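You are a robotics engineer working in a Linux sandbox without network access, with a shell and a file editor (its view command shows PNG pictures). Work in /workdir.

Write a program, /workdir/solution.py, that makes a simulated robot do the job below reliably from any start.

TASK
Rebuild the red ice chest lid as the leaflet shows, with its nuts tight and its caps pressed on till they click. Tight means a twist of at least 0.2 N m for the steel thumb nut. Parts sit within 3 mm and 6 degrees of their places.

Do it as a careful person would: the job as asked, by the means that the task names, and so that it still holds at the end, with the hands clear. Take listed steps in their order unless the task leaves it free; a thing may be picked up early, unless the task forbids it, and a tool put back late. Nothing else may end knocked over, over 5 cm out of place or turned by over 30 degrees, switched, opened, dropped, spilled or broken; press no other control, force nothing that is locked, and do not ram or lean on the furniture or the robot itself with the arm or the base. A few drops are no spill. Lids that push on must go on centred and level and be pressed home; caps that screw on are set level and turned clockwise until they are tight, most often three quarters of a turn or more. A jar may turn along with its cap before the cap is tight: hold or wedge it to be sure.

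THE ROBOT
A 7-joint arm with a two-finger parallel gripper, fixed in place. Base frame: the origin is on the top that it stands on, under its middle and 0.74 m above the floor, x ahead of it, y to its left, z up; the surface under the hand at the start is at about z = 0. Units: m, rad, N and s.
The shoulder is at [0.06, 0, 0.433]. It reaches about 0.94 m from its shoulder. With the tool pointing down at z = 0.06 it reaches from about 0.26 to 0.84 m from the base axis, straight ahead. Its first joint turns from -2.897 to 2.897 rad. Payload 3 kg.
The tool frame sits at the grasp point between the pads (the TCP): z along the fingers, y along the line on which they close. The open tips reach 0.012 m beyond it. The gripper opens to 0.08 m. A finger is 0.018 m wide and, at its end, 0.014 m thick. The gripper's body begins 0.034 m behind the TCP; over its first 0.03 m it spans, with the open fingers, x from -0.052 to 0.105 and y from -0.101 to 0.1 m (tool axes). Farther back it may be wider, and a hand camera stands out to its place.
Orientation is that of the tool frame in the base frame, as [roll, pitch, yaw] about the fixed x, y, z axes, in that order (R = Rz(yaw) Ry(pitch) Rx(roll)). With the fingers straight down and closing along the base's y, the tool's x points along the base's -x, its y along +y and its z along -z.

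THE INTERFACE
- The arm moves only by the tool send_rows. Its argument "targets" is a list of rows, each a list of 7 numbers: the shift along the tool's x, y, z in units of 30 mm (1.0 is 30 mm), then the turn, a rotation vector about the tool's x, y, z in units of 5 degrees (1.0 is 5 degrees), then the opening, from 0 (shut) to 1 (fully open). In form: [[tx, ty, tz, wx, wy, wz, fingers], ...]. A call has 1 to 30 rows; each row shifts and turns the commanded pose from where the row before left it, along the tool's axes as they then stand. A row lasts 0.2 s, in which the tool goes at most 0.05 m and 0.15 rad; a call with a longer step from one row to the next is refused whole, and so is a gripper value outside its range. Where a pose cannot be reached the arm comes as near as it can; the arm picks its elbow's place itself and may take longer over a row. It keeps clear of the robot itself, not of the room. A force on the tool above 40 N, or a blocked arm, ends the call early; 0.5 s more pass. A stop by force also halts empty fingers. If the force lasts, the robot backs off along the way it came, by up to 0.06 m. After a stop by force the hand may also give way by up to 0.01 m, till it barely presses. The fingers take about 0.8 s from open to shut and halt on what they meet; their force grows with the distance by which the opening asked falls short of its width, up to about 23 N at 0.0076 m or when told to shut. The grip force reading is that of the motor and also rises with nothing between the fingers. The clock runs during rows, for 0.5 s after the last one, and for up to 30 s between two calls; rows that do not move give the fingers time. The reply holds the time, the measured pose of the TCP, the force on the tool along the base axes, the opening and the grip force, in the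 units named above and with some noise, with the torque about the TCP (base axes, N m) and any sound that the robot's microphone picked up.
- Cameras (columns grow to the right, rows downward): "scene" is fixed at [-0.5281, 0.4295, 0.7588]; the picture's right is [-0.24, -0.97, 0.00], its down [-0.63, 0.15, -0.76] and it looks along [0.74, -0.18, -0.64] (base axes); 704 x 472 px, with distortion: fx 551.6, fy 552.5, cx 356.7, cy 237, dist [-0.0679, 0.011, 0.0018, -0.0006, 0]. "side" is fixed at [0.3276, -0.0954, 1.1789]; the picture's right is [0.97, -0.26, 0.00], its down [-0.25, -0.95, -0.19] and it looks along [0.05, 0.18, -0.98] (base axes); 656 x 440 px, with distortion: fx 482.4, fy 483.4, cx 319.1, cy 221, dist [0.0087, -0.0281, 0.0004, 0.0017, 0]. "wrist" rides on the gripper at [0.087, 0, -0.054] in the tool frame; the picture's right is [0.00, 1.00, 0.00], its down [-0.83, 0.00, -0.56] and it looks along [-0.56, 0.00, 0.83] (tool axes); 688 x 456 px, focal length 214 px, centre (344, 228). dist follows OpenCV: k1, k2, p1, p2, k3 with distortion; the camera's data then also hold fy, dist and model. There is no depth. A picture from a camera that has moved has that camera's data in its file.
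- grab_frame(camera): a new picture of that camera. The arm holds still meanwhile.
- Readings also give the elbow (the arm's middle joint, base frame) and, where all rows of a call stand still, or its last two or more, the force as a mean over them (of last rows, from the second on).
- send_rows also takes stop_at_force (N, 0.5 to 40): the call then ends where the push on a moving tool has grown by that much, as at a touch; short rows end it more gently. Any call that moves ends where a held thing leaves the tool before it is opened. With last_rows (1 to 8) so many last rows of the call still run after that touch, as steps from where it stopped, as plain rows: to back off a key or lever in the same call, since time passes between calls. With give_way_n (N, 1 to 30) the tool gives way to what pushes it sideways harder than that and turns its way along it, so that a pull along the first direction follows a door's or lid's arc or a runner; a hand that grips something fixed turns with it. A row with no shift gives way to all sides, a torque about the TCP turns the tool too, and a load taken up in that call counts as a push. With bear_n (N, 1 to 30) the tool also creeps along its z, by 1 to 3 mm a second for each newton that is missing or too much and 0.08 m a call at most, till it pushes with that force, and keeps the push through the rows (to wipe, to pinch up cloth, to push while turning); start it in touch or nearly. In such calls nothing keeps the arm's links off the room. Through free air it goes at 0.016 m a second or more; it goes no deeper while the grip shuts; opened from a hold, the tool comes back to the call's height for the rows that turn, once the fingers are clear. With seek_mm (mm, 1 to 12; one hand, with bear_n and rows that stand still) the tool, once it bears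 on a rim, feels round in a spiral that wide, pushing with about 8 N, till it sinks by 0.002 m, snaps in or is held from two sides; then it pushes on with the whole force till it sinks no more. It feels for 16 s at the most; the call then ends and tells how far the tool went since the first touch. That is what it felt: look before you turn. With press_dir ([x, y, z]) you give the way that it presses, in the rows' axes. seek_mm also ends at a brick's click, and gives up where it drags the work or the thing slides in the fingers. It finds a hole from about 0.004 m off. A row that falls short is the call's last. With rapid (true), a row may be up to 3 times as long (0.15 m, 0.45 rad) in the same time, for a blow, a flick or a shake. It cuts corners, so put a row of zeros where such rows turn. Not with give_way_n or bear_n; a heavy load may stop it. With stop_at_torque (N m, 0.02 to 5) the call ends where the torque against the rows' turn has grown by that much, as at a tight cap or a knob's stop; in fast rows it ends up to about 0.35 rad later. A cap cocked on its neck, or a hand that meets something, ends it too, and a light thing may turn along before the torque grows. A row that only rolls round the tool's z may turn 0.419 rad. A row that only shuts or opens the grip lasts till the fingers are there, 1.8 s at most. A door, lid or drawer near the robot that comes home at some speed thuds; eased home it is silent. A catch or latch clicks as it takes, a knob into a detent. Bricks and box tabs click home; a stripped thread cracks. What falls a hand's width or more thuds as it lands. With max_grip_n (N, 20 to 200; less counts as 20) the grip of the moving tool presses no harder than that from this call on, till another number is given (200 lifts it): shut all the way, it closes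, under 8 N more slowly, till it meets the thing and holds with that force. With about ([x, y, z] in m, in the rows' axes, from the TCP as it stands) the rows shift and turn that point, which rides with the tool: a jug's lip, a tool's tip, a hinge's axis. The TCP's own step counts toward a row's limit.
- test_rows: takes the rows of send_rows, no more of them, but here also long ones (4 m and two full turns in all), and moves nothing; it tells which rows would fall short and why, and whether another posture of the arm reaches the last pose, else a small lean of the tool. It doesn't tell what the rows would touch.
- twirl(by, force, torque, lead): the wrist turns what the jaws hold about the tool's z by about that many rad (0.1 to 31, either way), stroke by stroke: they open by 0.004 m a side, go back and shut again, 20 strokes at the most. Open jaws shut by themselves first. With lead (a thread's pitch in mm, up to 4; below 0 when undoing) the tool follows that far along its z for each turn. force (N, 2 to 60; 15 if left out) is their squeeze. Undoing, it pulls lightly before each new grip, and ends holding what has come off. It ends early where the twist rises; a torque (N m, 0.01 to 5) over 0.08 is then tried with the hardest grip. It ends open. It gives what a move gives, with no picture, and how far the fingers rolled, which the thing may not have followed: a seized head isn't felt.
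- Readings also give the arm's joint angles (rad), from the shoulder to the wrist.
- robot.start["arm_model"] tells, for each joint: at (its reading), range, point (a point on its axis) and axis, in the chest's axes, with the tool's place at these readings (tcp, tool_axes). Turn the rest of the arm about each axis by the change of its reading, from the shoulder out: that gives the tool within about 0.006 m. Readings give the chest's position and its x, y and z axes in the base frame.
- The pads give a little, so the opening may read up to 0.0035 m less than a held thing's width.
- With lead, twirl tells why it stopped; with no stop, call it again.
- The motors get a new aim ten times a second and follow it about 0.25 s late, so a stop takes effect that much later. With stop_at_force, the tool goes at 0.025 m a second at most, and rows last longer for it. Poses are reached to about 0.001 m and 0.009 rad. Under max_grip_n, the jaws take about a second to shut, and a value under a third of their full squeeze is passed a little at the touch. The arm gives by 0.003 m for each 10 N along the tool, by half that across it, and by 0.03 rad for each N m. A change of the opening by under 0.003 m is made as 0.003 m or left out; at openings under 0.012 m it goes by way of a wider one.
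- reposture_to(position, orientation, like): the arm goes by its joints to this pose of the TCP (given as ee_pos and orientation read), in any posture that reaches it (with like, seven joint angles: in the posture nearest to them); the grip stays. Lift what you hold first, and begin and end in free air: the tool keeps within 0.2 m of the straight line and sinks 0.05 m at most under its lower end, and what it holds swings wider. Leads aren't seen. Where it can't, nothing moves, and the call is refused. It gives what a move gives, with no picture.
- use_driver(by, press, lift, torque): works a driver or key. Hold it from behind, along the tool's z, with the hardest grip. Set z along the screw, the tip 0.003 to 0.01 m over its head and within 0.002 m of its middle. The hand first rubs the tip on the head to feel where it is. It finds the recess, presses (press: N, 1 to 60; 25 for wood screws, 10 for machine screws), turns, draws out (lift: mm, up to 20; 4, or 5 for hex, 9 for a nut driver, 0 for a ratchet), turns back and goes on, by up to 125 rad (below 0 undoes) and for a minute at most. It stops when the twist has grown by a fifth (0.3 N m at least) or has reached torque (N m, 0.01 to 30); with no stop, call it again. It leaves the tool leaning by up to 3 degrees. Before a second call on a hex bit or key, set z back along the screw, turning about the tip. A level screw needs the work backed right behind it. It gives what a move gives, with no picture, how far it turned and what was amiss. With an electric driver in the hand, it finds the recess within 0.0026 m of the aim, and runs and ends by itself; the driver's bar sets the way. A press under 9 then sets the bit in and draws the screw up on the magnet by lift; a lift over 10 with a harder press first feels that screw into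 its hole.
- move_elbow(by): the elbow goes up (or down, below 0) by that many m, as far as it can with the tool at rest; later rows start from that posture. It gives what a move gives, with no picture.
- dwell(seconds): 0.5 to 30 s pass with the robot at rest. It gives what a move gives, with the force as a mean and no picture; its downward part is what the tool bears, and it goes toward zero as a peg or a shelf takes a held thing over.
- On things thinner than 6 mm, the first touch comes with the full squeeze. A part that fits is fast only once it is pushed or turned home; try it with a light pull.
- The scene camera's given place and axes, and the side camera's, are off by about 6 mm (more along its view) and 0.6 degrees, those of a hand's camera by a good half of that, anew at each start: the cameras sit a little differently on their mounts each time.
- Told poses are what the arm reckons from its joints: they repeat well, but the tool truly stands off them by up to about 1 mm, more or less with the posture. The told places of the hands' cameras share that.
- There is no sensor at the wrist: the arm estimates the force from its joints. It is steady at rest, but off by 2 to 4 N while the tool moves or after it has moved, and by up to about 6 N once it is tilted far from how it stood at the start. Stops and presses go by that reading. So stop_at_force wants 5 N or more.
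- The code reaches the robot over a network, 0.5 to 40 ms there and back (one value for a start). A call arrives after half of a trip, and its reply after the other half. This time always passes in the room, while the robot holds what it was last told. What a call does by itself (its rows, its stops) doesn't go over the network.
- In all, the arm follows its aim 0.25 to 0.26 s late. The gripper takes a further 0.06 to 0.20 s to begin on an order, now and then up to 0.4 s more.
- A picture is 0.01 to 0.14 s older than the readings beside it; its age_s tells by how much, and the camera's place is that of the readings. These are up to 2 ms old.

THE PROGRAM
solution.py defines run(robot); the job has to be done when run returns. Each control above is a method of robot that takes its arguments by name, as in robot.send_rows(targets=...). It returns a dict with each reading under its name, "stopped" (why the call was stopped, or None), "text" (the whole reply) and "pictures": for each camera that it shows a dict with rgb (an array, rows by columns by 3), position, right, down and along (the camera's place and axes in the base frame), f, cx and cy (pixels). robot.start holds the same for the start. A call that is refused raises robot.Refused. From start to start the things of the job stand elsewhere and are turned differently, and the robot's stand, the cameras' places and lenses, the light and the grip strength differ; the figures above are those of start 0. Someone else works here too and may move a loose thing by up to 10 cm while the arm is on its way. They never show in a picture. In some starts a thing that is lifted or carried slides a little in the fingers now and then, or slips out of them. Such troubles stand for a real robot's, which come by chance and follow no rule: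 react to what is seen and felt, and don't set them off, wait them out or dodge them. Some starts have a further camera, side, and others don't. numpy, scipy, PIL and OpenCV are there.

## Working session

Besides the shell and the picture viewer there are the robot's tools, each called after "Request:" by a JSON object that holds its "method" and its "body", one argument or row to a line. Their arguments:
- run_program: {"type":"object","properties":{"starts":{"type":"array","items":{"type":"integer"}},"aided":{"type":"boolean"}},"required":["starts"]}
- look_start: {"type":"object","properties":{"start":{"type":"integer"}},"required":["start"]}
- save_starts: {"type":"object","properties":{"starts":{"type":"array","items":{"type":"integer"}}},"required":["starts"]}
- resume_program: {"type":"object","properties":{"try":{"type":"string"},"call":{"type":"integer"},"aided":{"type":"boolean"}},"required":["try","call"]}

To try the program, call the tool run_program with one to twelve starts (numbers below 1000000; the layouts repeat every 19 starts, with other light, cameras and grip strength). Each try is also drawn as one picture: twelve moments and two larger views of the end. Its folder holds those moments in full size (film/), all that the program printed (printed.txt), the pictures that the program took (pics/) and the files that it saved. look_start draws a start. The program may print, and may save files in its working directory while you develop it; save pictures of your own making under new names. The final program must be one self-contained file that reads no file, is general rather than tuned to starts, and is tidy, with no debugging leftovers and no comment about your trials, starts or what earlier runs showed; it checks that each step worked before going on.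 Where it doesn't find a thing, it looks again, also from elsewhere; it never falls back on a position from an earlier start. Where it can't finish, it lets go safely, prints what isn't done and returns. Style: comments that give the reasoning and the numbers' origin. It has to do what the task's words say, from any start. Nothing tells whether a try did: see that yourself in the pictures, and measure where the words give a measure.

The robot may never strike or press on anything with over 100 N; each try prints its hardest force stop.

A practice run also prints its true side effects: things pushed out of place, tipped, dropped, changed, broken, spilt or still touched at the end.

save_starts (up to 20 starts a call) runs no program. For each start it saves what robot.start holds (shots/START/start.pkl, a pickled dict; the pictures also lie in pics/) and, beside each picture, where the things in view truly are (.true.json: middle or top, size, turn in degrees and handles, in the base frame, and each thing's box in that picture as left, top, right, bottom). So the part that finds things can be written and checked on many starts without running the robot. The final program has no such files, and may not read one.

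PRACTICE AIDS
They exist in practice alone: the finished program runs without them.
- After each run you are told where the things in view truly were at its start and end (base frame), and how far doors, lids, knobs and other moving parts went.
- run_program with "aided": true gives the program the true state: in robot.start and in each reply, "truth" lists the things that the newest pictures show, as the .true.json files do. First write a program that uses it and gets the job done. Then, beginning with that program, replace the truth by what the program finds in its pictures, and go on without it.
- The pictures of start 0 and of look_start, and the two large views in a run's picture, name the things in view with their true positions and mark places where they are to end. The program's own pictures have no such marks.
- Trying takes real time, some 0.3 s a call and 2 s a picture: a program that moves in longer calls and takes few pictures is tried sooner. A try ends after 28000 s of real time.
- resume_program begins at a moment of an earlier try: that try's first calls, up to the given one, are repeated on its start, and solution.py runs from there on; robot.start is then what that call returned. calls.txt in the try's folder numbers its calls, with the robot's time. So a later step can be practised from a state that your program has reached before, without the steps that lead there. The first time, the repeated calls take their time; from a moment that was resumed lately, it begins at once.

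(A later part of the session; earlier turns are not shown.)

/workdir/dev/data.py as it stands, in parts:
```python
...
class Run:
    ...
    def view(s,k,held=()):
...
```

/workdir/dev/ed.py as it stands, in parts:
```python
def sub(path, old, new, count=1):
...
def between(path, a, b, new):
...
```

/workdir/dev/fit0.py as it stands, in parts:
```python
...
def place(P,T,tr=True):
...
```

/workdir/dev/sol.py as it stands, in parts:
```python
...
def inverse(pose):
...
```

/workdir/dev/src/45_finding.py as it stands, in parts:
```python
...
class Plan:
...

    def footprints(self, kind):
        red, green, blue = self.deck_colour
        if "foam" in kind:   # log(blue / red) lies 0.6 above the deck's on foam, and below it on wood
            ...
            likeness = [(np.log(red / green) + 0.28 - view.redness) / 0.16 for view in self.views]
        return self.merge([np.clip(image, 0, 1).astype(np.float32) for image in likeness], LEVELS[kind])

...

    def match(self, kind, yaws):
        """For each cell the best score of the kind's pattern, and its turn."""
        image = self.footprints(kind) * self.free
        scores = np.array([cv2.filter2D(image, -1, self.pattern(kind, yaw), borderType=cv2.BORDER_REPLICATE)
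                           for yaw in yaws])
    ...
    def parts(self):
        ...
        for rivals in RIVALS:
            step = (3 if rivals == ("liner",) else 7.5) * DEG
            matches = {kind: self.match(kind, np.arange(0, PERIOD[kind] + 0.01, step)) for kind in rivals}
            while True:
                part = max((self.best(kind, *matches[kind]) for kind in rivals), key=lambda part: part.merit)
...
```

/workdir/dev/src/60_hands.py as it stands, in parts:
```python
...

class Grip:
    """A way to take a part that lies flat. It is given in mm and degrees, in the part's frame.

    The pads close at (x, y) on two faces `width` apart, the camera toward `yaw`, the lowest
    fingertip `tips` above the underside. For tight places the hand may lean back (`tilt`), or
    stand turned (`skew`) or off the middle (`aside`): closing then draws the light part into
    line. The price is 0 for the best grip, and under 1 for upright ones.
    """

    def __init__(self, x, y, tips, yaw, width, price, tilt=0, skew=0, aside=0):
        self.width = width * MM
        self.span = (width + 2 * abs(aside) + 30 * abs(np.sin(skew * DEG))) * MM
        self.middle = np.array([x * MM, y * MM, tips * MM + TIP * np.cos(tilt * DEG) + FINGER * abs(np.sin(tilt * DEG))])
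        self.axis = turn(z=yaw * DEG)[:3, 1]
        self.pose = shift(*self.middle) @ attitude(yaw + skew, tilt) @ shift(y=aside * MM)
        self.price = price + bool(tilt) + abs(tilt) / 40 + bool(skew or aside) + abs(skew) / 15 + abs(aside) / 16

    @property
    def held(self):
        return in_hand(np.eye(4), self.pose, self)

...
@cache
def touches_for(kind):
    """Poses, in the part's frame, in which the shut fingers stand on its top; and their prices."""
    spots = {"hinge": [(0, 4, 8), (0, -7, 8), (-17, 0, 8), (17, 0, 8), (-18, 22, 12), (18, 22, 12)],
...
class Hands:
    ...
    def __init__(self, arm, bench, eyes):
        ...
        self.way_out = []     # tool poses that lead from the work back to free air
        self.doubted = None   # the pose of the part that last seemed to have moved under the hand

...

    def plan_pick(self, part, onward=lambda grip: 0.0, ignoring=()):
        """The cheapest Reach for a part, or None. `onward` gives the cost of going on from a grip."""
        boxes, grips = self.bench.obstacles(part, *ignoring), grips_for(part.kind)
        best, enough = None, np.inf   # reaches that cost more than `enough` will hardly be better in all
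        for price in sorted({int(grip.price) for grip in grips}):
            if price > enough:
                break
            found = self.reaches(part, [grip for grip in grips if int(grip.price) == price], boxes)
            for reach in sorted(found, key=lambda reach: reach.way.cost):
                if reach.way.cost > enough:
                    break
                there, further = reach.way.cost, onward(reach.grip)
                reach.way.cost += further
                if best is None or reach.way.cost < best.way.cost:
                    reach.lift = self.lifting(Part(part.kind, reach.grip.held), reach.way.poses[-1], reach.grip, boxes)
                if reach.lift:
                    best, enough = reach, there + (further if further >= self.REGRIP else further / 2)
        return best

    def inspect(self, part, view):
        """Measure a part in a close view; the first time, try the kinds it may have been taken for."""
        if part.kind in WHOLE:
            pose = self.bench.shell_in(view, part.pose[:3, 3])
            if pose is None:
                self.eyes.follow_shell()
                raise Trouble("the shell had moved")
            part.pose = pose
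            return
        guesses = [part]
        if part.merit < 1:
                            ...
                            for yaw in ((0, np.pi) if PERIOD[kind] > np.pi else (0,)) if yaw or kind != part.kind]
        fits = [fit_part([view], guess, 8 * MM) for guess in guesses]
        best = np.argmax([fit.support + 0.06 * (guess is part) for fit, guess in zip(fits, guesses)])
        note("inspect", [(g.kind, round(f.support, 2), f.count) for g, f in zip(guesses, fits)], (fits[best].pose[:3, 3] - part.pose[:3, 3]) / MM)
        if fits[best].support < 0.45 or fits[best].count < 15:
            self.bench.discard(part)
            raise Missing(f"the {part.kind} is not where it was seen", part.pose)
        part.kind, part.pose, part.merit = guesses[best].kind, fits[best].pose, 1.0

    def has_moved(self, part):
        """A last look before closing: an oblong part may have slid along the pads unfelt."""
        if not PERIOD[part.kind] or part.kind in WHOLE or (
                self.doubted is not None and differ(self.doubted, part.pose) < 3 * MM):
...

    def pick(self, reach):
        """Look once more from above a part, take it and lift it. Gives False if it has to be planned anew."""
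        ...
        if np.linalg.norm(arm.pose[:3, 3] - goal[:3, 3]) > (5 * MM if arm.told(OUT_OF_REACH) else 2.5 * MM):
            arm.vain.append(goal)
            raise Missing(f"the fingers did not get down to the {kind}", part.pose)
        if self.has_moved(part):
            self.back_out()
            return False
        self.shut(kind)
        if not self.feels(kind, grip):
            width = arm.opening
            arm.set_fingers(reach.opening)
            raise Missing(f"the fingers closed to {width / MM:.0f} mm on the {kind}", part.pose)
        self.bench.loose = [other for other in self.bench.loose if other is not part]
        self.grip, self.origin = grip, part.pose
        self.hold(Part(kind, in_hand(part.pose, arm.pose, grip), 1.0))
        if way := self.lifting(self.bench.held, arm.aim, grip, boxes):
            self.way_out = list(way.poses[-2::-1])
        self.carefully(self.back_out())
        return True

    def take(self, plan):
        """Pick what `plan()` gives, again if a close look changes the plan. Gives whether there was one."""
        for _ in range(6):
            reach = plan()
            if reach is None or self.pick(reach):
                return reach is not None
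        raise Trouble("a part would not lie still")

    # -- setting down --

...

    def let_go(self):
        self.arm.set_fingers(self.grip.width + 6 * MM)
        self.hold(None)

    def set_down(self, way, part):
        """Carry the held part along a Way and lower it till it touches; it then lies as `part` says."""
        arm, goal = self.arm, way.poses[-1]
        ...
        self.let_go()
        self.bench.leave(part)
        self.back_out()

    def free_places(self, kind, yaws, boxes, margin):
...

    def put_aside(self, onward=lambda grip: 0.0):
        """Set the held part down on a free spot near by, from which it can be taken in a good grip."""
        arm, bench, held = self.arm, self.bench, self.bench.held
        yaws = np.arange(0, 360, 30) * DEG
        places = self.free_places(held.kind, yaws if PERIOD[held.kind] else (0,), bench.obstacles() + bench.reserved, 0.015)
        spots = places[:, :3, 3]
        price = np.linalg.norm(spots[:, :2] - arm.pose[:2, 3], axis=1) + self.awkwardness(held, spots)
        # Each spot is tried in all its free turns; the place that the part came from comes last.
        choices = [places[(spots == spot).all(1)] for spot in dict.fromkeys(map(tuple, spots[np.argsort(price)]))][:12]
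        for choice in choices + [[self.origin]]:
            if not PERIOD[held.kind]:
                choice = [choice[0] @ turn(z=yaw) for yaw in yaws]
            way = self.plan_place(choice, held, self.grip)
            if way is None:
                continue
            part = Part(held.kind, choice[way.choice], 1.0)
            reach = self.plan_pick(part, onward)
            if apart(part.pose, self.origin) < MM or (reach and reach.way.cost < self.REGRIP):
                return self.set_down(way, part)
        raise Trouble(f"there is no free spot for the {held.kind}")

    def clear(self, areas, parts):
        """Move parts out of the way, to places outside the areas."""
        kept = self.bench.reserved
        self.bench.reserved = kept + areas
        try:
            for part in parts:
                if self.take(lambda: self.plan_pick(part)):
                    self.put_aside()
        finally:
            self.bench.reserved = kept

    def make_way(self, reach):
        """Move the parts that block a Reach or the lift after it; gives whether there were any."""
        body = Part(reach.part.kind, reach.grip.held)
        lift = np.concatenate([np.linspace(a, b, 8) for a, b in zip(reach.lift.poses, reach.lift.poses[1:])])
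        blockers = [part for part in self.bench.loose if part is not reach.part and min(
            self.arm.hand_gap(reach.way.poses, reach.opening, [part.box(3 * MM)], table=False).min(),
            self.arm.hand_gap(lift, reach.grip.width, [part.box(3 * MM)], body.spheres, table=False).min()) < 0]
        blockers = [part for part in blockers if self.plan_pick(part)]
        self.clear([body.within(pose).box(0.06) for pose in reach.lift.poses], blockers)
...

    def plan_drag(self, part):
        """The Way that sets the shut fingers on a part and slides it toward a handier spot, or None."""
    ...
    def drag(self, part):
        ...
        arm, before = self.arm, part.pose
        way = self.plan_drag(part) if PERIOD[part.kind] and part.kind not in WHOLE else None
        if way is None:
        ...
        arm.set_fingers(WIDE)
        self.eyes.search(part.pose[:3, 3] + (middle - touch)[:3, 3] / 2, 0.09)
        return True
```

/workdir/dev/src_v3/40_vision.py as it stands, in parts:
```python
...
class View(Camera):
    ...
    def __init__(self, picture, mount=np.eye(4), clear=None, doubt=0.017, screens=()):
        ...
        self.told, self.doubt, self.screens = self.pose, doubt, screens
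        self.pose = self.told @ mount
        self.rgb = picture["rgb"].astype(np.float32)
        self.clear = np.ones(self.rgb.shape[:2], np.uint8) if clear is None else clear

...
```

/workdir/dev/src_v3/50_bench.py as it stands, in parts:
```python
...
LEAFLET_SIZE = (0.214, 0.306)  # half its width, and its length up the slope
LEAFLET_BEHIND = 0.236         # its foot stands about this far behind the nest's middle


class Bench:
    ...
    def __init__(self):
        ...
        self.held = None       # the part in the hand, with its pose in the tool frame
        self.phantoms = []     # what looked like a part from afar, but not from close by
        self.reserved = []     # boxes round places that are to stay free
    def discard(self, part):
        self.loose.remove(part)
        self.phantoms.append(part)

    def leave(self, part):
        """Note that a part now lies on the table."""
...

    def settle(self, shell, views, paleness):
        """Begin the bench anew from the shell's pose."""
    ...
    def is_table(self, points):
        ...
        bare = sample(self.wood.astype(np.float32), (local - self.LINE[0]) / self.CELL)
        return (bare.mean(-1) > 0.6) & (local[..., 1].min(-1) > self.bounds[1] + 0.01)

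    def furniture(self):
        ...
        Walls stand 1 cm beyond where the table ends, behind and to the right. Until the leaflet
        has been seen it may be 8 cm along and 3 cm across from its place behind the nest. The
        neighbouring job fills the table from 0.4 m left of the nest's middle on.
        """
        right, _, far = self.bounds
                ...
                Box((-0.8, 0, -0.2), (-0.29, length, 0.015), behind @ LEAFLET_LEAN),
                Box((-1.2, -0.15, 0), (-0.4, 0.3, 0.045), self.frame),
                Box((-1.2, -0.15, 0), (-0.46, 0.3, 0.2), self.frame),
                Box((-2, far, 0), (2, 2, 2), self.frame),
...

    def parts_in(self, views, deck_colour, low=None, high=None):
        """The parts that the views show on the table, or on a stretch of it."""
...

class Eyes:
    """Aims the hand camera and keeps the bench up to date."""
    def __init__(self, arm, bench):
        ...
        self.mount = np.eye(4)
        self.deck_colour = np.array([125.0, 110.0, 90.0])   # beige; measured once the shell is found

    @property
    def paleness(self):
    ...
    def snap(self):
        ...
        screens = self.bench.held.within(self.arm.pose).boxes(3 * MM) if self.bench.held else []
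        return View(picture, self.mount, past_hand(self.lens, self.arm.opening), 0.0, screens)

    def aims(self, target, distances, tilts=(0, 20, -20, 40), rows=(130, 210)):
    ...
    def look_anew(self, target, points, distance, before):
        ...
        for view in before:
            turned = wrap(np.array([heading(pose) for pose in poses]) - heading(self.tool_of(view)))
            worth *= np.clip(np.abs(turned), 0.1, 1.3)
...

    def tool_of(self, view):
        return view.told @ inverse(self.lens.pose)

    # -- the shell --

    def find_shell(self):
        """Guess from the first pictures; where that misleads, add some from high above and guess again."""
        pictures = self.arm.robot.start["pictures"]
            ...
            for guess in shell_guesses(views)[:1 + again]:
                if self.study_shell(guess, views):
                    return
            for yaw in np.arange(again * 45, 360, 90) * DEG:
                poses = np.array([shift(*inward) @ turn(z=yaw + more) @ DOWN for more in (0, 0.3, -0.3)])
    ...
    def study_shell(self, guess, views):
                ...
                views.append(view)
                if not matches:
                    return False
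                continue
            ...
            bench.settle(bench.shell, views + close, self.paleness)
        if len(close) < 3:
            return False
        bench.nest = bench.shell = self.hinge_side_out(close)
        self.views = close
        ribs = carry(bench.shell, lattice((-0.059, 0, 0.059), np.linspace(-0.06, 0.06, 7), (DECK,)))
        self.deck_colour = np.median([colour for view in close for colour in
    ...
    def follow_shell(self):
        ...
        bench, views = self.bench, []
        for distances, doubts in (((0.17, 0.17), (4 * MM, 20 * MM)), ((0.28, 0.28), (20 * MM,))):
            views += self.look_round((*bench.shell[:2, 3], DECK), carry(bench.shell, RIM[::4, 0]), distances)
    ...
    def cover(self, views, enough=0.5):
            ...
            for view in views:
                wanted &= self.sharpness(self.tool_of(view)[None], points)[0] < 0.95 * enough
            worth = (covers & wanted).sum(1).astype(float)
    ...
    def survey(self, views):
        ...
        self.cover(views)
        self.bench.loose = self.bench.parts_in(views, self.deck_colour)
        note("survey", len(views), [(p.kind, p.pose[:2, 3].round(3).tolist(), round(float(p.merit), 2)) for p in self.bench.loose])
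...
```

View /tmp/a.png

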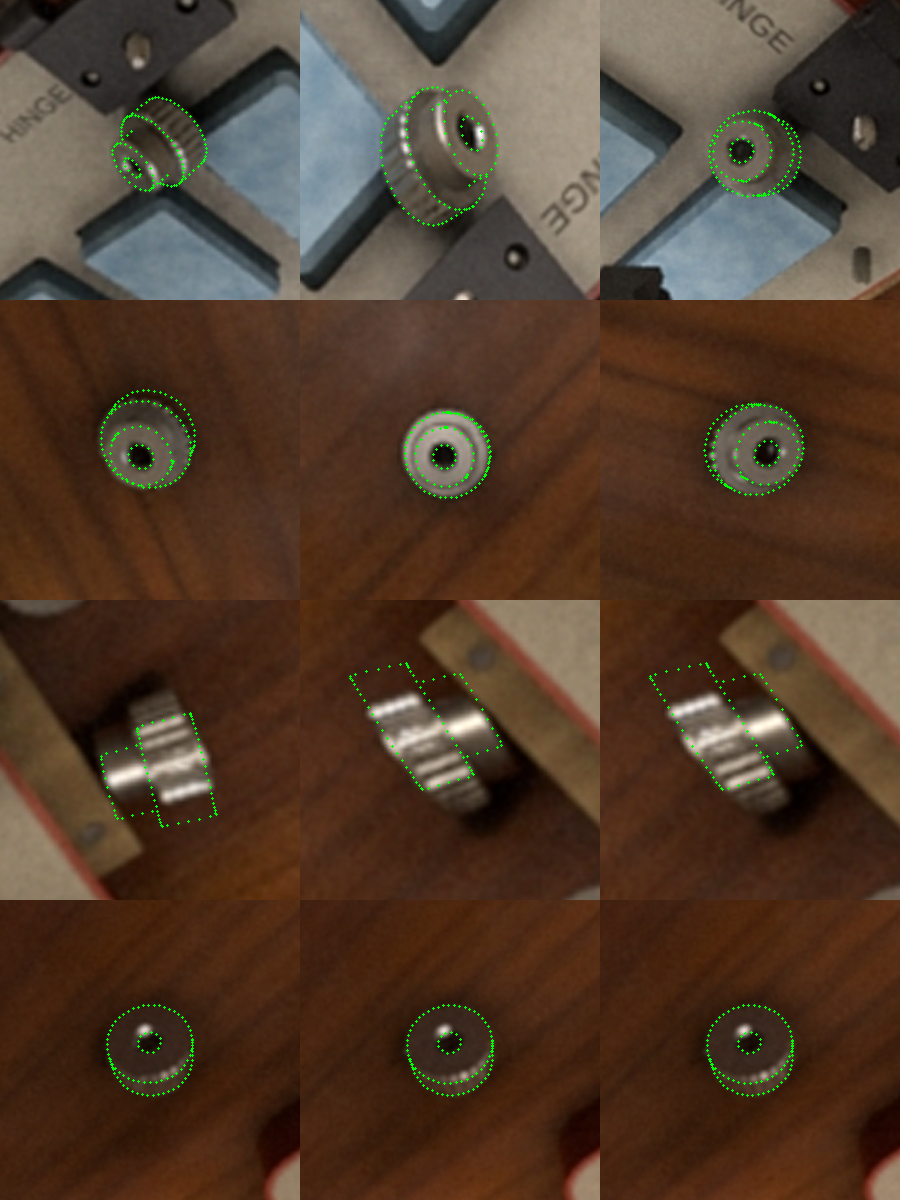

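```bash
cd /workdir/dev; python3 - <<'EOF'
from ed import *
# ---------------- finding
sub('45_finding.py','''    def footprints(self, kind):
''','''    def footprints(self, kind, levels):
''')
sub('45_finding.py',"for image in likeness], LEVELS[kind])","for image in likeness], levels)")
sub('45_finding.py','''    def match(self, kind, yaws):
        """For each cell the best score of the kind's pattern, and its turn."""
        image = self.footprints(kind) * self.free
''','''    def match(self, kind, levels):
        """For each cell the best score of the kind's pattern, and its turn."""
        image = self.footprints(kind, levels) * self.free
        yaws = np.arange(0, PERIOD[kind] + 0.01, (3 if kind == "liner" else 7.5) * DEG)
''')
sub('45_finding.py','''            step = (3 if rivals == ("liner",) else 7.5) * DEG
            matches = {kind: self.match(kind, np.arange(0, PERIOD[kind] + 0.01, step)) for kind in rivals}
''','''            matches = {kind: self.match(kind, LEVELS[kind]) for kind in rivals}
''')
s=open('/workdir/dev/src/45_finding.py').read().rstrip('\n')+'''

    def likely_spots(self, kind):
        """Where a part of a kind may lie, however turned: its pattern is tried at half its height."""
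        matches = self.match(kind, (min(SHAPES[kind].height, 0.022) / 2,))
        for _ in range(3):
            part = self.best(kind, *matches)
            note("spot", part.middle, round(float(part.merit), 2))
            if part.merit > 0.2:
                yield part.middle
            self.exclude(part.box(8 * MM))

'''
open('/workdir/dev/src/45_finding.py','w').write(s)

# ---------------- bench
sub('50_bench.py','''        self.phantoms = [] ''','''        self.strays = []       # parts that have fallen, in the poses in which they were last known
        self.phantoms = [] ''')
sub('50_bench.py','''        return (bare.mean(-1) > 0.6) & (local[..., 1].min(-1) > self.bounds[1] + 0.01)''','''        return (bare.mean(-1) > 0.6) & (local.min(-2) > (NEIGHBOUR, self.bounds[1] + 0.01)).all(-1)''')
sub('50_bench.py','''LEAFLET_BEHIND = 0.236         # its foot stands about this far behind the nest's middle
''','''LEAFLET_BEHIND = 0.236         # its foot stands about this far behind the nest's middle
NEIGHBOUR = -0.39              # another job fills the table to the left of this
''')
sub('50_bench.py',''' from its place behind the nest. The
        neighbouring job fills the table from 0.4 m left of the nest's middle on.
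''',''' from its place behind the nest.
''')
sub('50_bench.py','''Box((-1.2, -0.15, 0), (-0.4, 0.3, 0.045), self.frame),
                Box((-1.2, -0.15, 0), (-0.46, 0.3, 0.2), self.frame),''','''Box((-1.2, -0.15, 0), (NEIGHBOUR - 0.01, 0.3, 0.045), self.frame),
                Box((-1.2, -0.15, 0), (NEIGHBOUR - 0.07, 0.3, 0.2), self.frame),''')
between('50_bench.py','    def parts_in(','class Eyes:','''    def plan(self, views, deck_colour, place=None, reach=2.0):
        """The table as the views show it, within `reach` of a place."""
        right, near, far = self.bounds
        middle = (inverse(self.frame) @ (self.frame if place is None else place))[:2, 3]
        low, high = np.maximum((NEIGHBOUR, near), middle - reach), np.minimum((right, far), middle + reach)
        shell = self.shell_boxes()[:1] + self.mounted_boxes(self.shell)
        plan = Plan(views, self.frame, low, np.maximum(high, low + 0.01), deck_colour, STAND + self.furniture() + shell)
        for box in self.cleats() + shell + self.furniture()[:2] + [part.box(3 * MM) for part in self.loose if part.awry]:
            plan.exclude(box if box.frame[2, 2] > 0.9 or box.half[2] < 0.1 else footing(box))
        return plan

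    def relist(self, plan, covered):
        """Take the flat parts from a plan, as far as it is meant to have `covered` them."""
        parts = list(filter(covered, plan.parts()))
        for part, phantom in product(parts, self.phantoms):
            if apart(part.pose, phantom.pose) < 8 * MM:
                part.merit /= 2
        self.loose = [part for part in self.loose if part.awry or not covered(part)] + parts
        note("listed", [(p.kind, p.pose[:2, 3].round(3).tolist(), round(float(p.merit), 2)) for p in parts])


''')
sub('50_bench.py','''shell + self.furniture()[:2] + [part.box(3 * MM) for part in self.loose if part.awry]:
            plan.exclude(box if box.frame[2, 2] > 0.9 or box.half[2] < 0.1 else footing(box))''','''shell + [part.box(3 * MM) for part in self.loose if part.awry]:
            plan.exclude(box)''')
sub('50_bench.py','''        self.deck_colour = np.array([125.0, 110.0, 90.0])   # beige; measured once the shell is found
''','''        self.deck_colour = np.array([125.0, 110.0, 90.0])   # beige; measured once the shell is found
        self.portraits = []    # the last views of the lid in good order
''')
sub('50_bench.py','''        return View(picture, self.mount, past_hand(self.lens, self.arm.opening), 0.0, screens)
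''','''        view = View(picture, self.mount, past_hand(self.lens, self.arm.opening), 0.0, screens)
        view.tool, view.posture = self.arm.aim, self.arm.joints
        return view
''')
sub('50_bench.py',"heading(self.tool_of(view))","heading(view.tool)")
sub('50_bench.py',"self.tool_of(view)[None]","view.tool[None]")
between('50_bench.py','    def tool_of(','    # -- the shell --','')
sub('40_vision.py','''        self.pose = self.told @ mount
''','''        self.pose = self.told @ mount
        self.tool = self.posture = None   # of the arm, where it took the picture on purpose
''')
sub('50_bench.py','''        """Guess from the first pictures; where that misleads, add some from high above and guess again."""''','''        """Find the shell and give close views of it. Where the first pictures mislead, add some from high above."""''')
sub('50_bench.py','''                if self.study_shell(guess, views):
                    return
''','''                if close := self.study_shell(guess, views):
                    return close
''')
sub('50_bench.py','''                if not matches:
                    return False''','''                if not matches:
                    return []''')
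sub('50_bench.py','''        if len(close) < 3:
            return False''','''        if len(close) < 3:
            return []''')
sub('50_bench.py','''        self.views = close
''','')
sub('50_bench.py','''axis=0)
        return True
''','''axis=0)
        return close
''')
sub('50_bench.py',"(((0.17, 0.17), (4 * MM, 20 * MM))","(((0.17, 0.22), (4 * MM, 20 * MM))")
between('50_bench.py','        self.bench.loose = self.bench.parts_in(views',None,'''        self.bench.relist(self.bench.plan(views, self.deck_colour), lambda part: True)

    def look_about(self, place, radius):
        """A plan of the table round a place; it runs on by half a liner's length."""
        points = self.table_points(0.02)
        points = points[np.argsort(np.linalg.norm(points[:, :2] - place[:2, 3], axis=1))[:int(np.pi * (radius / 0.02) ** 2)]]
        views = self.look_round((*place[:2, 3], 0), points, (0.22, 0.22, 0.18))
        return self.bench.plan(views, self.deck_colour, place, radius + 0.16)

    def search(self, place, radius=0.13):
        """List anew the parts round a place; by default as far as someone may have moved one."""
        self.bench.relist(self.look_about(place, radius), lambda part: apart(part.pose, place) < radius)

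    # -- parts that have fallen --

    def spots_on_lid(self, kind):
        """Where the lid looks otherwise than in its last portraits, the likeliest spot first."""
        size = SHAPES[kind].radius
        spots = carry(self.bench.shell, lattice(np.arange(-0.18, 0.18, 3 * MM), np.arange(-0.13, 0.13, 3 * MM), (0.025, 0.037, 0.05)))
        spots = spots.reshape(-1, 3 * 3 * 29, 3)
        found = []
        for before in self.portraits:
            self.arm.travel(before.tool, before.posture)
            after = self.snap()
            clear, blur = (before.clear * after.clear).astype(np.float32), 0.6 * size * after.focal[0] / 0.2
            pixels = after.project(spots)
            change = sample(cv2.GaussianBlur(changes(before, after) * clear, (0, 0), blur), pixels)
            found.append(np.where(sample(clear, pixels) > 0.99, change, np.nan))
        # A change counts as far as both views show it, and half where only one can.
        score = np.nan_to_num(np.fmin.reduce(found) / (1 + np.isnan(found).sum(0))).ravel() if found else np.zeros(1)
        spots = spots.reshape(-1, 3)
        for _ in range(2):
            note("change", spots[score.argmax()], round(float(score.max()), 2))
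            if score.max() < 0.08:
                break
            spot = spots[score.argmax()]
            yield spot
            score[np.linalg.norm(spots - spot, axis=1) < size + 0.015] = 0

    def spots_on_table(self, kind, plan):
        for part in self.bench.loose:
            if part.merit > 0.55:
                plan.exclude(part.box(3 * MM))
        return plan.likely_spots(kind)

    def spots_for(self, stray):
        """Where a part that has gone astray may lie. The pictures are taken only as they are needed."""
        over_lid = self.bench.shell_boxes()[0].distance(stray.middle * (1, 1, 0)) < stray.shape.radius
        if over_lid:
            yield from self.spots_on_lid(stray.kind)
        yield from self.spots_on_table(stray.kind, self.look_about(stray.pose, 0.13))
        if not over_lid:
            yield from self.spots_on_lid(stray.kind)
        views = []
        self.cover(views)
        yield from self.spots_on_table(stray.kind, self.bench.plan(views, self.deck_colour))

    def study(self, kind, spot):
        """The part that lies at a spot in whatever way, as three close views show it; or None."""
        bench, size = self.bench, SHAPES[kind].radius
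        views = self.look_round(spot, spot + np.c_[circle(size, sides=8), np.zeros(8)], (0.11 + 0.7 * size,) * 3)
        if len(views) < 2:
            return None
        doubt, boxes = max(10 * MM, size / 4), bench.shell_boxes()
        part = fit_stray(views, ways_to_lie(kind, spot, doubt, [TABLE] + bench.cleats() + boxes), doubt, boxes)
        note("studied", kind, part.middle, round(part.merit, 2), "tilt", np.arccos(part.pose[2, 2].clip(-1, 1)) / DEG)
        feet = carry(part.pose, part.shape.corners)[part.shape.corners[:, 2] < 1 * MM, 2]
        if np.abs(feet).max() < 4 * MM:
            part.pose = fit_part(views, Part(kind, level(*part.pose[:2, 3], heading(part.pose))), 3 * MM, boxes).pose
        return Part(kind, part.pose, 1.0) if part.merit > 0.45 else None

    def hunt(self, stray):
        """Find a part that has fallen, and list it in place of whatever it was taken for."""
        bench = self.bench
        known = [part.within(bench.shell) for part in bench.mounted] + [part for part in bench.loose if part.merit > 0.55]
        for spot in self.spots_for(stray):
            part = self.study(stray.kind, spot)
            if part and all(np.linalg.norm(part.middle - other.middle) > 8 * MM for other in known):
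                bench.loose = [other for other in bench.loose
                               if other.merit > 0.55 or part.box(5 * MM).distance(other.middle) > 0] + [part]
                return

''')

# ---------------- hands
between('60_hands.py','class Grip:','    @property\n    def held','''class Grip:
    """A way to take a part. It is given in mm and degrees, in the part's frame if that lies flat.

    The pads close at (x, y) on two faces `width` apart, the camera toward `yaw`, the lowest
    fingertip `tips` above the underside. For tight places the hand may lean back (`tilt`), or
    stand turned (`skew`) or off the middle (`aside`): closing then draws the light part into
    line. The price is 0 for the best grip, and under 1 for upright ones. For a part that lies
    awry the figures refer to another `frame`; such a rough grip only serves to lay it down anew.
    """

    def __init__(self, x, y, tips, yaw, width, price, tilt=0, skew=0, aside=0, frame=None):
        self.rough, frame = frame is not None, np.eye(4) if frame is None else frame
        self.width = width * MM
        self.span = (width + 2 * abs(aside) + 30 * abs(np.sin(skew * DEG))) * MM
        frame = frame @ shift(x * MM, y * MM, tips * MM + TIP * np.cos(tilt * DEG) + FINGER * abs(np.sin(tilt * DEG)))
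        self.middle, self.axis = frame[:3, 3], (frame @ turn(z=yaw * DEG))[:3, 1]
        self.pose = frame @ attitude(yaw + skew, tilt) @ shift(y=aside * MM)
        self.price = price + bool(tilt) + abs(tilt) / 40 + bool(skew or aside) + abs(skew) / 15 + abs(aside) / 16

''')
sub('60_hands.py','''@cache
def touches_for(kind):''','''def rough_grips(part):
    """The grips for a part that lies awry: on each pair of faces whose normal is about level."""
    x, y, z = np.eye(3)
    rim = [(np.cos(angle), np.sin(angle), 0) for angle in np.arange(0, 180, 15) * DEG]
    foam = [((0, along, 15), axis, width) for along in (0, -15, 15) for axis, width in ((x, 41), (z, 30))]
    holds = {"long foam": foam, "short foam": foam + [((0, 0, 15), y, 64)],
             "hinge": [((0, along, 4), x, 50) for along in (3, -6, 13)] + [((0, 3.5, 4), y, 33), ((0, 0, 4), z, 8)],
             "latch": [((0, along, 4), x, 52) for along in (-5, -16, 6)] + [((0, -11, 7), y, 48), ((0, -5, 4), z, 8)],
             "liner": [((along, 0, 26), y, 17.4) for along in (0, -15, 15)],
             "nut": [((0, 0, 13), axis, 24) for axis in rim] + [((0, 0, 9), z, 18)],
             "cap": [((0, 0, 8.5), axis, 17.5) for axis in rim] + [((0, 0, 8.5), z, 17)]}[part.kind]
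    grips = []
    for middle, axis, width in holds:
        east, north, up = part.pose[:3, :3] @ axis
        if abs(up) < (0.7 if PERIOD[part.kind] else 0.3):
            frame = level(*carry(part.pose, [np.array(middle) * MM])[0, :2], np.arctan2(-east, north),
                          carry(part.pose, [np.array(middle) * MM])[0, 2]) @ turn(x=np.arcsin(up))
            grips += [Grip(0, 0, -deep, yaw, width, (12 - deep) / 6 + 3 * abs(up) - bool(tilt), tilt, frame=inverse(part.pose) @ frame)
                      for deep, yaw, tilt in product((12, 9, 6, 3, 0), (0, 180), (0, 15, -15, -27, 30, 43))]
    return grips


def releases(kind, grip):
    """Poses over a level spot in which a part in a rough grip may be let go, with prices; the best first.

    The hand leans as far as the table allows, to bring the part upright or at least nearer to it.
    """
    hand, held, options = hand_spheres(grip.width + 6 * MM), grip.held, []
    for tilt, roll in product(range(-40, 66, 5), range(-50, 51, 10)):
        tool = attitude(0, tilt, roll)
        pose = turn(z=-heading(tool @ held)) @ tool @ held
        foot = carry(pose, SHAPES[kind].corners)[:, 2].min()
        fall = max(0, foot + 3 * MM - (carry(tool, hand[:, :3])[:, 2] - hand[:, 3]).min())
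        lean = np.arccos(min(1, abs(pose[2, 2]) if "foam" in kind else max(-1, pose[2, 2])))
        price = lean / (8 * DEG) + fall / (4 * MM) + (abs(tilt) + abs(roll)) / 40
        options.append((price, shift(-pose[0, 3], -pose[1, 3], fall - foot) @ pose))
    return sorted(options, key=lambda option: option[0])


@cache
def touches_for(kind):''')
between('60_hands.py','    def plan_pick(self','    def inspect(','''    def plan_pick(self, part, onward=lambda grip: 0.0, ignoring=()):
        """The cheapest Reach for a part, or None. `onward` gives the cost of going on from a grip."""
        boxes, grips = self.bench.obstacles(part, *ignoring), rough_grips(part) if part.awry else grips_for(part.kind)
        best, enough = None, np.inf   # reaches that cost more than `enough` will hardly be better in all
        for price in sorted({int(grip.price) for grip in grips}):
            if price > enough:
                break
            found = self.reaches(part, [grip for grip in grips if int(grip.price) == price], boxes)
            for reach in sorted(found, key=lambda reach: reach.way.cost):
                if reach.way.cost > enough:
                    break
                there = reach.way.cost
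                further = releases(part.kind, reach.grip)[0][0] if part.awry else onward(reach.grip)
                reach.way.cost += further
                if best is None or reach.way.cost < best.way.cost:
                    reach.lift = self.lifting(Part(part.kind, reach.grip.held), reach.way.poses[-1], reach.grip, boxes)
                if reach.lift:
                    best, enough = reach, there + (further if further >= self.REGRIP or part.awry else further / 2)
        return best

    def plan_any(self, parts, onward=lambda grip: 0.0):
        """The cheapest Reach for one of the parts; or None, after moving something so that there may be one."""
        if reaches := [reach for part in parts if (reach := self.plan_pick(part, onward))]:
            return min(reaches, key=lambda reach: reach.way.cost)
        if not (any(self.make_way(part, onward) for part in parts) or any(map(self.drag, parts))):
            raise Blocked(f"no {parts[0].kind} can be reached", parts[0].pose)
        return None

''')
sub('60_hands.py','''        fits = [fit_part([view], guess, 8 * MM) for guess in guesses]
''','''        fits = [fit_part([view], guess, (4 if part.awry else 8) * MM, self.bench.shell_boxes()) for guess in guesses]
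''')
sub('60_hands.py','''        if fits[best].support < 0.45 or fits[best].count < 15:
            self.bench.discard(part)
            raise Missing(f"the {part.kind} is not where it was seen", part.pose)
''','''        if fits[best].support < (0.3 if part.awry else 0.45) or fits[best].count < 15:
            self.bench.discard(part)
            raise Missing(f"the {part.kind} is not where it was seen", part.pose)
''')
sub('50_bench.py','''        self.loose.remove(part)
        self.phantoms.append(part)
''','''        """Strike a part off the list. One that lay awry was real, and has to be looked for again."""
        self.loose.remove(part)
        (self.strays if part.awry else self.phantoms).append(part)
''')
sub('60_hands.py','''        if not PERIOD[part.kind] or part.kind in WHOLE or (''','''        if not PERIOD[part.kind] or part.kind in WHOLE or part.awry or (''')
sub('60_hands.py','''            arm.vain.append(goal)
            raise Missing(f"the fingers did not get down to the {kind}", part.pose)
        if self.has_moved(part):''','''            arm.vain.append(goal)
            raise self.missed(part, f"the fingers did not get down to the {kind}")
        if self.has_moved(part):''')
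sub('60_hands.py','''            raise Missing(f"the fingers closed to {width / MM:.0f} mm on the {kind}", part.pose)
''','''            raise self.missed(part, f"the fingers closed to {width / MM:.0f} mm on the {kind}")
        if part.awry and arm.move(shift(z=15 * MM) @ arm.aim, step=0.004, stop_at_force=9) and not arm.dropped:
            arm.set_fingers(reach.opening)
            raise self.missed(part, f"the {kind} is stuck")
''')
sub('60_hands.py','''    def pick(self, reach):''','''    def missed(self, part, message):
        """The Trouble after a grip that failed; it may well have upset a part that lay awry."""
        if part.awry:
            self.bench.discard(part)
        return Missing(message, part.pose)

    def pick(self, reach):''')
sub('60_hands.py','''        self.hold(Part(kind, in_hand(part.pose, arm.pose, grip), 1.0))
''','''        self.hold(Part(kind, in_hand(part.pose, gripped, grip), 1.0))
''')
sub('60_hands.py','''        self.shut(kind)
        if not self.feels(kind, grip):
            width''','''        self.shut(kind)
        gripped = arm.pose
        if not self.feels(kind, grip):
            width''')
between('60_hands.py','    def take(self, plan):','    # -- setting down --','''    def take(self, plan):
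        """Pick what `plan()` gives; plan anew if it gives nothing yet, or if a close look changes the plan."""
        for _ in range(20):
            if (reach := plan()) and self.pick(reach):
                return
        raise Trouble("no part could be taken")

''')
sub('60_hands.py','''    def let_go(self):
        self.arm.set_fingers''','''    def let_go(self):
        """Ease off first, or the fingertips would be pressed onto whatever bears the part."""
        self.arm.move(shift(z=1.2 * MM) @ self.arm.aim)
        self.arm.set_fingers''')
sub('60_hands.py','''    def set_down(self, way, part):
        """Carry the held part along a Way and lower it till it touches; it then lies as `part` says."""''','''    def set_down(self, way, part):
        """Carry the held part along a Way and lower it till it touches; it should then lie as `part` says."""''')
sub('60_hands.py','''        self.bench.leave(part)
        self.back_out()
''','''        if self.grip.rough:
            self.bench.strays.append(part)
        elif part.kind in WHOLE:
            self.bench.shell = part.pose
        else:
            self.bench.loose.append(part)
        self.back_out()
        self.eyes.round_up()
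''')
between('50_bench.py','    def leave(self, part):','    def settle(','')
s=open('/workdir/dev/src/50_bench.py').read().rstrip('\n')+'''

    def round_up(self):
        """Look for everything that has gone astray."""
        while self.bench.strays:
            self.arm.set_fingers(WIDE)
            self.hunt(self.bench.strays[0])
            self.bench.strays.pop(0)

'''
open('/workdir/dev/src/50_bench.py','w').write(s)
between('60_hands.py','    def put_aside(self','    def plan_drag(','''    def put_aside(self, onward=lambda grip: 0.0):
        """Set the held part down on a free spot near by, from which it can be taken in a good grip."""
        arm, bench, held, rough = self.arm, self.bench, self.bench.held, self.grip.rough
        yaws = np.arange(0, 360, 30) * DEG
        places = self.free_places(held.kind, yaws if PERIOD[held.kind] else (0,), bench.obstacles() + bench.reserved,
                                  0.025 if rough else 0.015)
        spots = places[:, :3, 3]
        price = np.linalg.norm(spots[:, :2] - arm.pose[:2, 3], axis=1) + self.awkwardness(held, spots)
        # Each spot is tried in all its free turns; the place that the part came from comes last.
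        choices = [places[(spots == spot).all(1)] for spot in dict.fromkeys(map(tuple, spots[np.argsort(price)]))][:12]
        if not PERIOD[held.kind]:
            choices = [[choice[0] @ turn(z=yaw) for yaw in yaws] for choice in choices]
        rests = [pose for _, pose in releases(held.kind, self.grip)[:24:3]] if rough else [np.eye(4)]
        for rest, choice in product(rests, choices):
            if way := self.plan_place(choice @ rest, held, self.grip):
                part = Part(held.kind, choice[way.choice], 1.0)
                if (reach := self.plan_pick(part, onward)) and reach.way.cost < self.REGRIP:
                    return self.set_down(way, part)
        if way := self.plan_place([self.origin], held, self.grip):
            return self.set_down(way, Part(held.kind, self.origin, 1.0))
        raise Trouble(f"there is no free spot for the {held.kind}")

    def clear(self, in_way, areas=()):
        """Move all parts that are `in_way` to places outside the areas; gives whether any was moved."""
        kept, moved = self.bench.reserved, False
        self.bench.reserved, self.depth = kept + list(areas), self.depth + 1
        try:
            for _ in range(30):
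                if not (parts := list(filter(in_way, self.bench.loose))):
                    break
                reach, moved = self.plan_any(parts), True
                if reach and self.pick(reach):
                    self.put_aside()
        except Blocked as trouble:
            note(trouble)
        finally:
            self.bench.reserved, self.depth = kept, self.depth - 1
        return moved

    def make_way(self, part, onward):
        """Move the parts that block the hand's way to a part, or the lift after it; gives whether any was moved."""
        near = [other for other in self.bench.loose if other is not part and apart(other.pose, part.pose) < 0.4]
        if self.depth > 2 or not (reach := self.plan_pick(part, onward, near)):
            return False
        reach = self.plan_pick(part, onward, [other for other in near if self.plan_pick(other)]) or reach
        body = Part(part.kind, reach.grip.held)
        down, up = (np.concatenate([np.linspace(a, b, 8) for a, b in zip(way.poses, way.poses[1:])])
                    for way in (reach.way, reach.lift))

        def blocks(other):
            boxes = [other.box(3 * MM)]
            return other is not part and apart(other.pose, part.pose) > 5 * MM and min(
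                clearance(boxes, carry(poses, shape[:, :3]), shape[:, 3]).min() - margin for poses, shape, margin in (
                    (down, hand_spheres(reach.opening), 0), (up, hand_spheres(reach.grip.width + 6 * MM), 0),
                    (up[:-7], body.spheres, 0), (up[:1], body.spheres, 6 * MM))) < 0

        return self.clear(blocks, [body.within(pose).box(0.06) for pose in reach.lift.poses])

''')
sub('60_hands.py','''        self.doubted = None   # the pose''','''        self.depth = 0        # how many parts are waiting for others to be moved
        self.doubted = None   # the pose''')
sub('60_hands.py',"self.eyes.search(part.pose[:3, 3] + (middle - touch)[:3, 3] / 2, 0.09)","self.eyes.search(shift(*(middle - touch)[:3, 3] / 2) @ part.pose, 0.09)")
sub('60_hands.py',"if PERIOD[part.kind] and part.kind not in WHOLE else None","if PERIOD[part.kind] and part.kind not in WHOLE and not part.awry else None")
EOF
```

```text
(no output)
```

```bash
cd /workdir; wc -l dev/src/*; cat dev/build.sh; cat dev/src/00_head.py dev/src/10_geometry.py
```

```text
    40 dev/src/00_head.py
   110 dev/src/10_geometry.py
   393 dev/src/20_robot.py
   219 dev/src/30_shapes.py
   261 dev/src/40_vision.py
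   149 dev/src/45_finding.py
   438 dev/src/50_bench.py
   495 dev/src/60_hands.py
   476 dev/src/70_job.py
    31 dev/src/80_run.py
  2612 total
#!/bin/bash
# build.sh [tail.py ...] : concatenates the sources (and optional development tails) into solution.py
cd /workdir; cat dev/src/*.py > dev/sol.py; cat dev/sol.py "$@" > solution.py; python3 -c "import ast;ast.parse(open('solution.py').read())"
"""Rebuild the ice chest lid in the order of its leaflet."""
from contextlib import suppress
from dataclasses import dataclass
from functools import cache, cached_property
from itertools import product

import cv2
import numpy as np
from scipy.ndimage import binary_erosion, binary_fill_holes, gaussian_filter1d
from scipy.optimize import least_squares
from scipy.spatial.transform import Rotation

MM = 0.001
DEG = np.pi / 180


class Trouble(Exception):
    """A step did not work; whoever asked for it may try in another way."""


class Missing(Trouble):
    """A part is not at the place (a pose) where it was thought to be, or its place is not known."""

    def __init__(self, message, place=None):
        super().__init__(message)
        self.place = place


class Blocked(Missing):
    """The hand has no way to get at a part."""


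def note(*words):  #DEV
    pass  #DEV


def say(*words):
    print(*words)


# ---------------------------------------------------------------------------
# Geometry. Poses are 4 x 4 matrices, in the base frame unless named otherwise.
# ---------------------------------------------------------------------------

def shift(x=0.0, y=0.0, z=0.0):
    pose = np.eye(4)
    pose[:3, 3] = x, y, z
    return pose


def turn(x=0.0, y=0.0, z=0.0):
    """The turn with this rotation vector."""
    pose = np.eye(4)
    pose[:3, :3] = cv2.Rodrigues(np.array([x, y, z], float))[0]
    return pose


def level(x, y, yaw, z=0.0):
    return shift(x, y, z) @ turn(z=yaw)


def nudge(six):
    """A small change of pose from three shifts and a rotation vector."""
    return shift(*six[:3]) @ turn(*six[3:6])


def inverse(pose):
    return np.linalg.inv(pose)


def carry(pose, points):
    """Points (n x 3) as one pose or a stack of poses places them."""
    return np.asarray(points, float) @ np.swapaxes(pose[..., :3, :3], -1, -2) + pose[..., None, :3, 3]


def heading(pose):
    return np.arctan2(pose[1, 0], pose[0, 0])


def wrap(angle, period=2 * np.pi):
    return (angle + period / 2) % period - period / 2


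def apart(a, b):
    """Distance between two poses as seen from above."""
    return np.linalg.norm(a[:2, 3] - b[:2, 3])


def differ(a, b):
    """How far two poses differ; a turn counts by the way that it makes 0.1 m from its axis."""
    change = inverse(a) @ b
    return np.linalg.norm(change[:3, 3]) + 0.1 * Rotation.from_matrix(change[:3, :3]).magnitude()


def unit(vectors):
    return vectors / (np.linalg.norm(vectors, axis=-1, keepdims=True) + 1e-12)


def lattice(*axes):
    return np.array(list(product(*axes)), float)


class Box:
    """A block from corner `low` to corner `high` in a frame, grown on all sides by `pad`."""

    def __init__(self, low, high, frame=np.eye(4), pad=0.0):
        low, high = np.array(low, float), np.array(high, float)
        self.frame = frame @ shift(*(low + high) / 2)
        self.half, self.pad = (high - low) / 2, pad

    def local(self, points):
        return (points - self.frame[:3, 3]) @ self.frame[:3, :3]

    def corners(self):
        return carry(self.frame, lattice((-1, 1), (-1, 1), (-1, 1)) * (self.half + self.pad))

    def distance(self, points):
        x, y, z = np.moveaxis(np.abs(self.local(points)) - self.half, -1, 0)
        outside = np.sqrt(np.maximum(x, 0) ** 2 + np.maximum(y, 0) ** 2 + np.maximum(z, 0) ** 2)
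        return outside + np.minimum(np.maximum(np.maximum(x, y), z), 0) - self.pad

    def hides(self, eye, points):
        """Whether the block lies between the eye and each point."""
        start = self.local(eye)
        way = self.local(points) - start
        way = np.where(np.abs(way) < 1e-9, 1e-9, way)
        half = self.half + self.pad
        a, b = (-half - start) / way, (half - start) / way
        enter, leave = np.minimum(a, b).max(-1), np.maximum(a, b).min(-1)
        return (enter < leave) & (leave > 0) & (enter < 1)


def clearance(boxes, centres, radii, far=0.025):
    """The least gap, up to `far`, between the boxes and each set of spheres (centres: sets x spheres x 3).

    To save time the spheres are bunched by the dozen, and bunches that lie far off are skipped.
    """
    bunches = np.minimum(np.arange(-(-len(radii) // 12) * 12), len(radii) - 1).reshape(-1, 12)
    centres = centres[..., bunches, :]
    radii, middles = np.broadcast_to(radii[bunches], centres.shape[:-1]), centres.mean(-2)
    spans = (np.linalg.norm(centres - middles[..., None, :], axis=-1) + radii).max(-1)
    gaps = np.full(spans.shape, far)
    if gaps.size:
        heart = middles.reshape(-1, 3).mean(0)
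        extent = (np.linalg.norm(middles - heart, axis=-1) + spans).max()
        for box in [box for box in boxes if box.distance(heart) < extent + far]:
            near = box.distance(middles) - spans < gaps
            gaps[near] = np.minimum(gaps[near], (box.distance(centres[near]) - radii[near]).min(-1))
    return gaps.min(-1)
```

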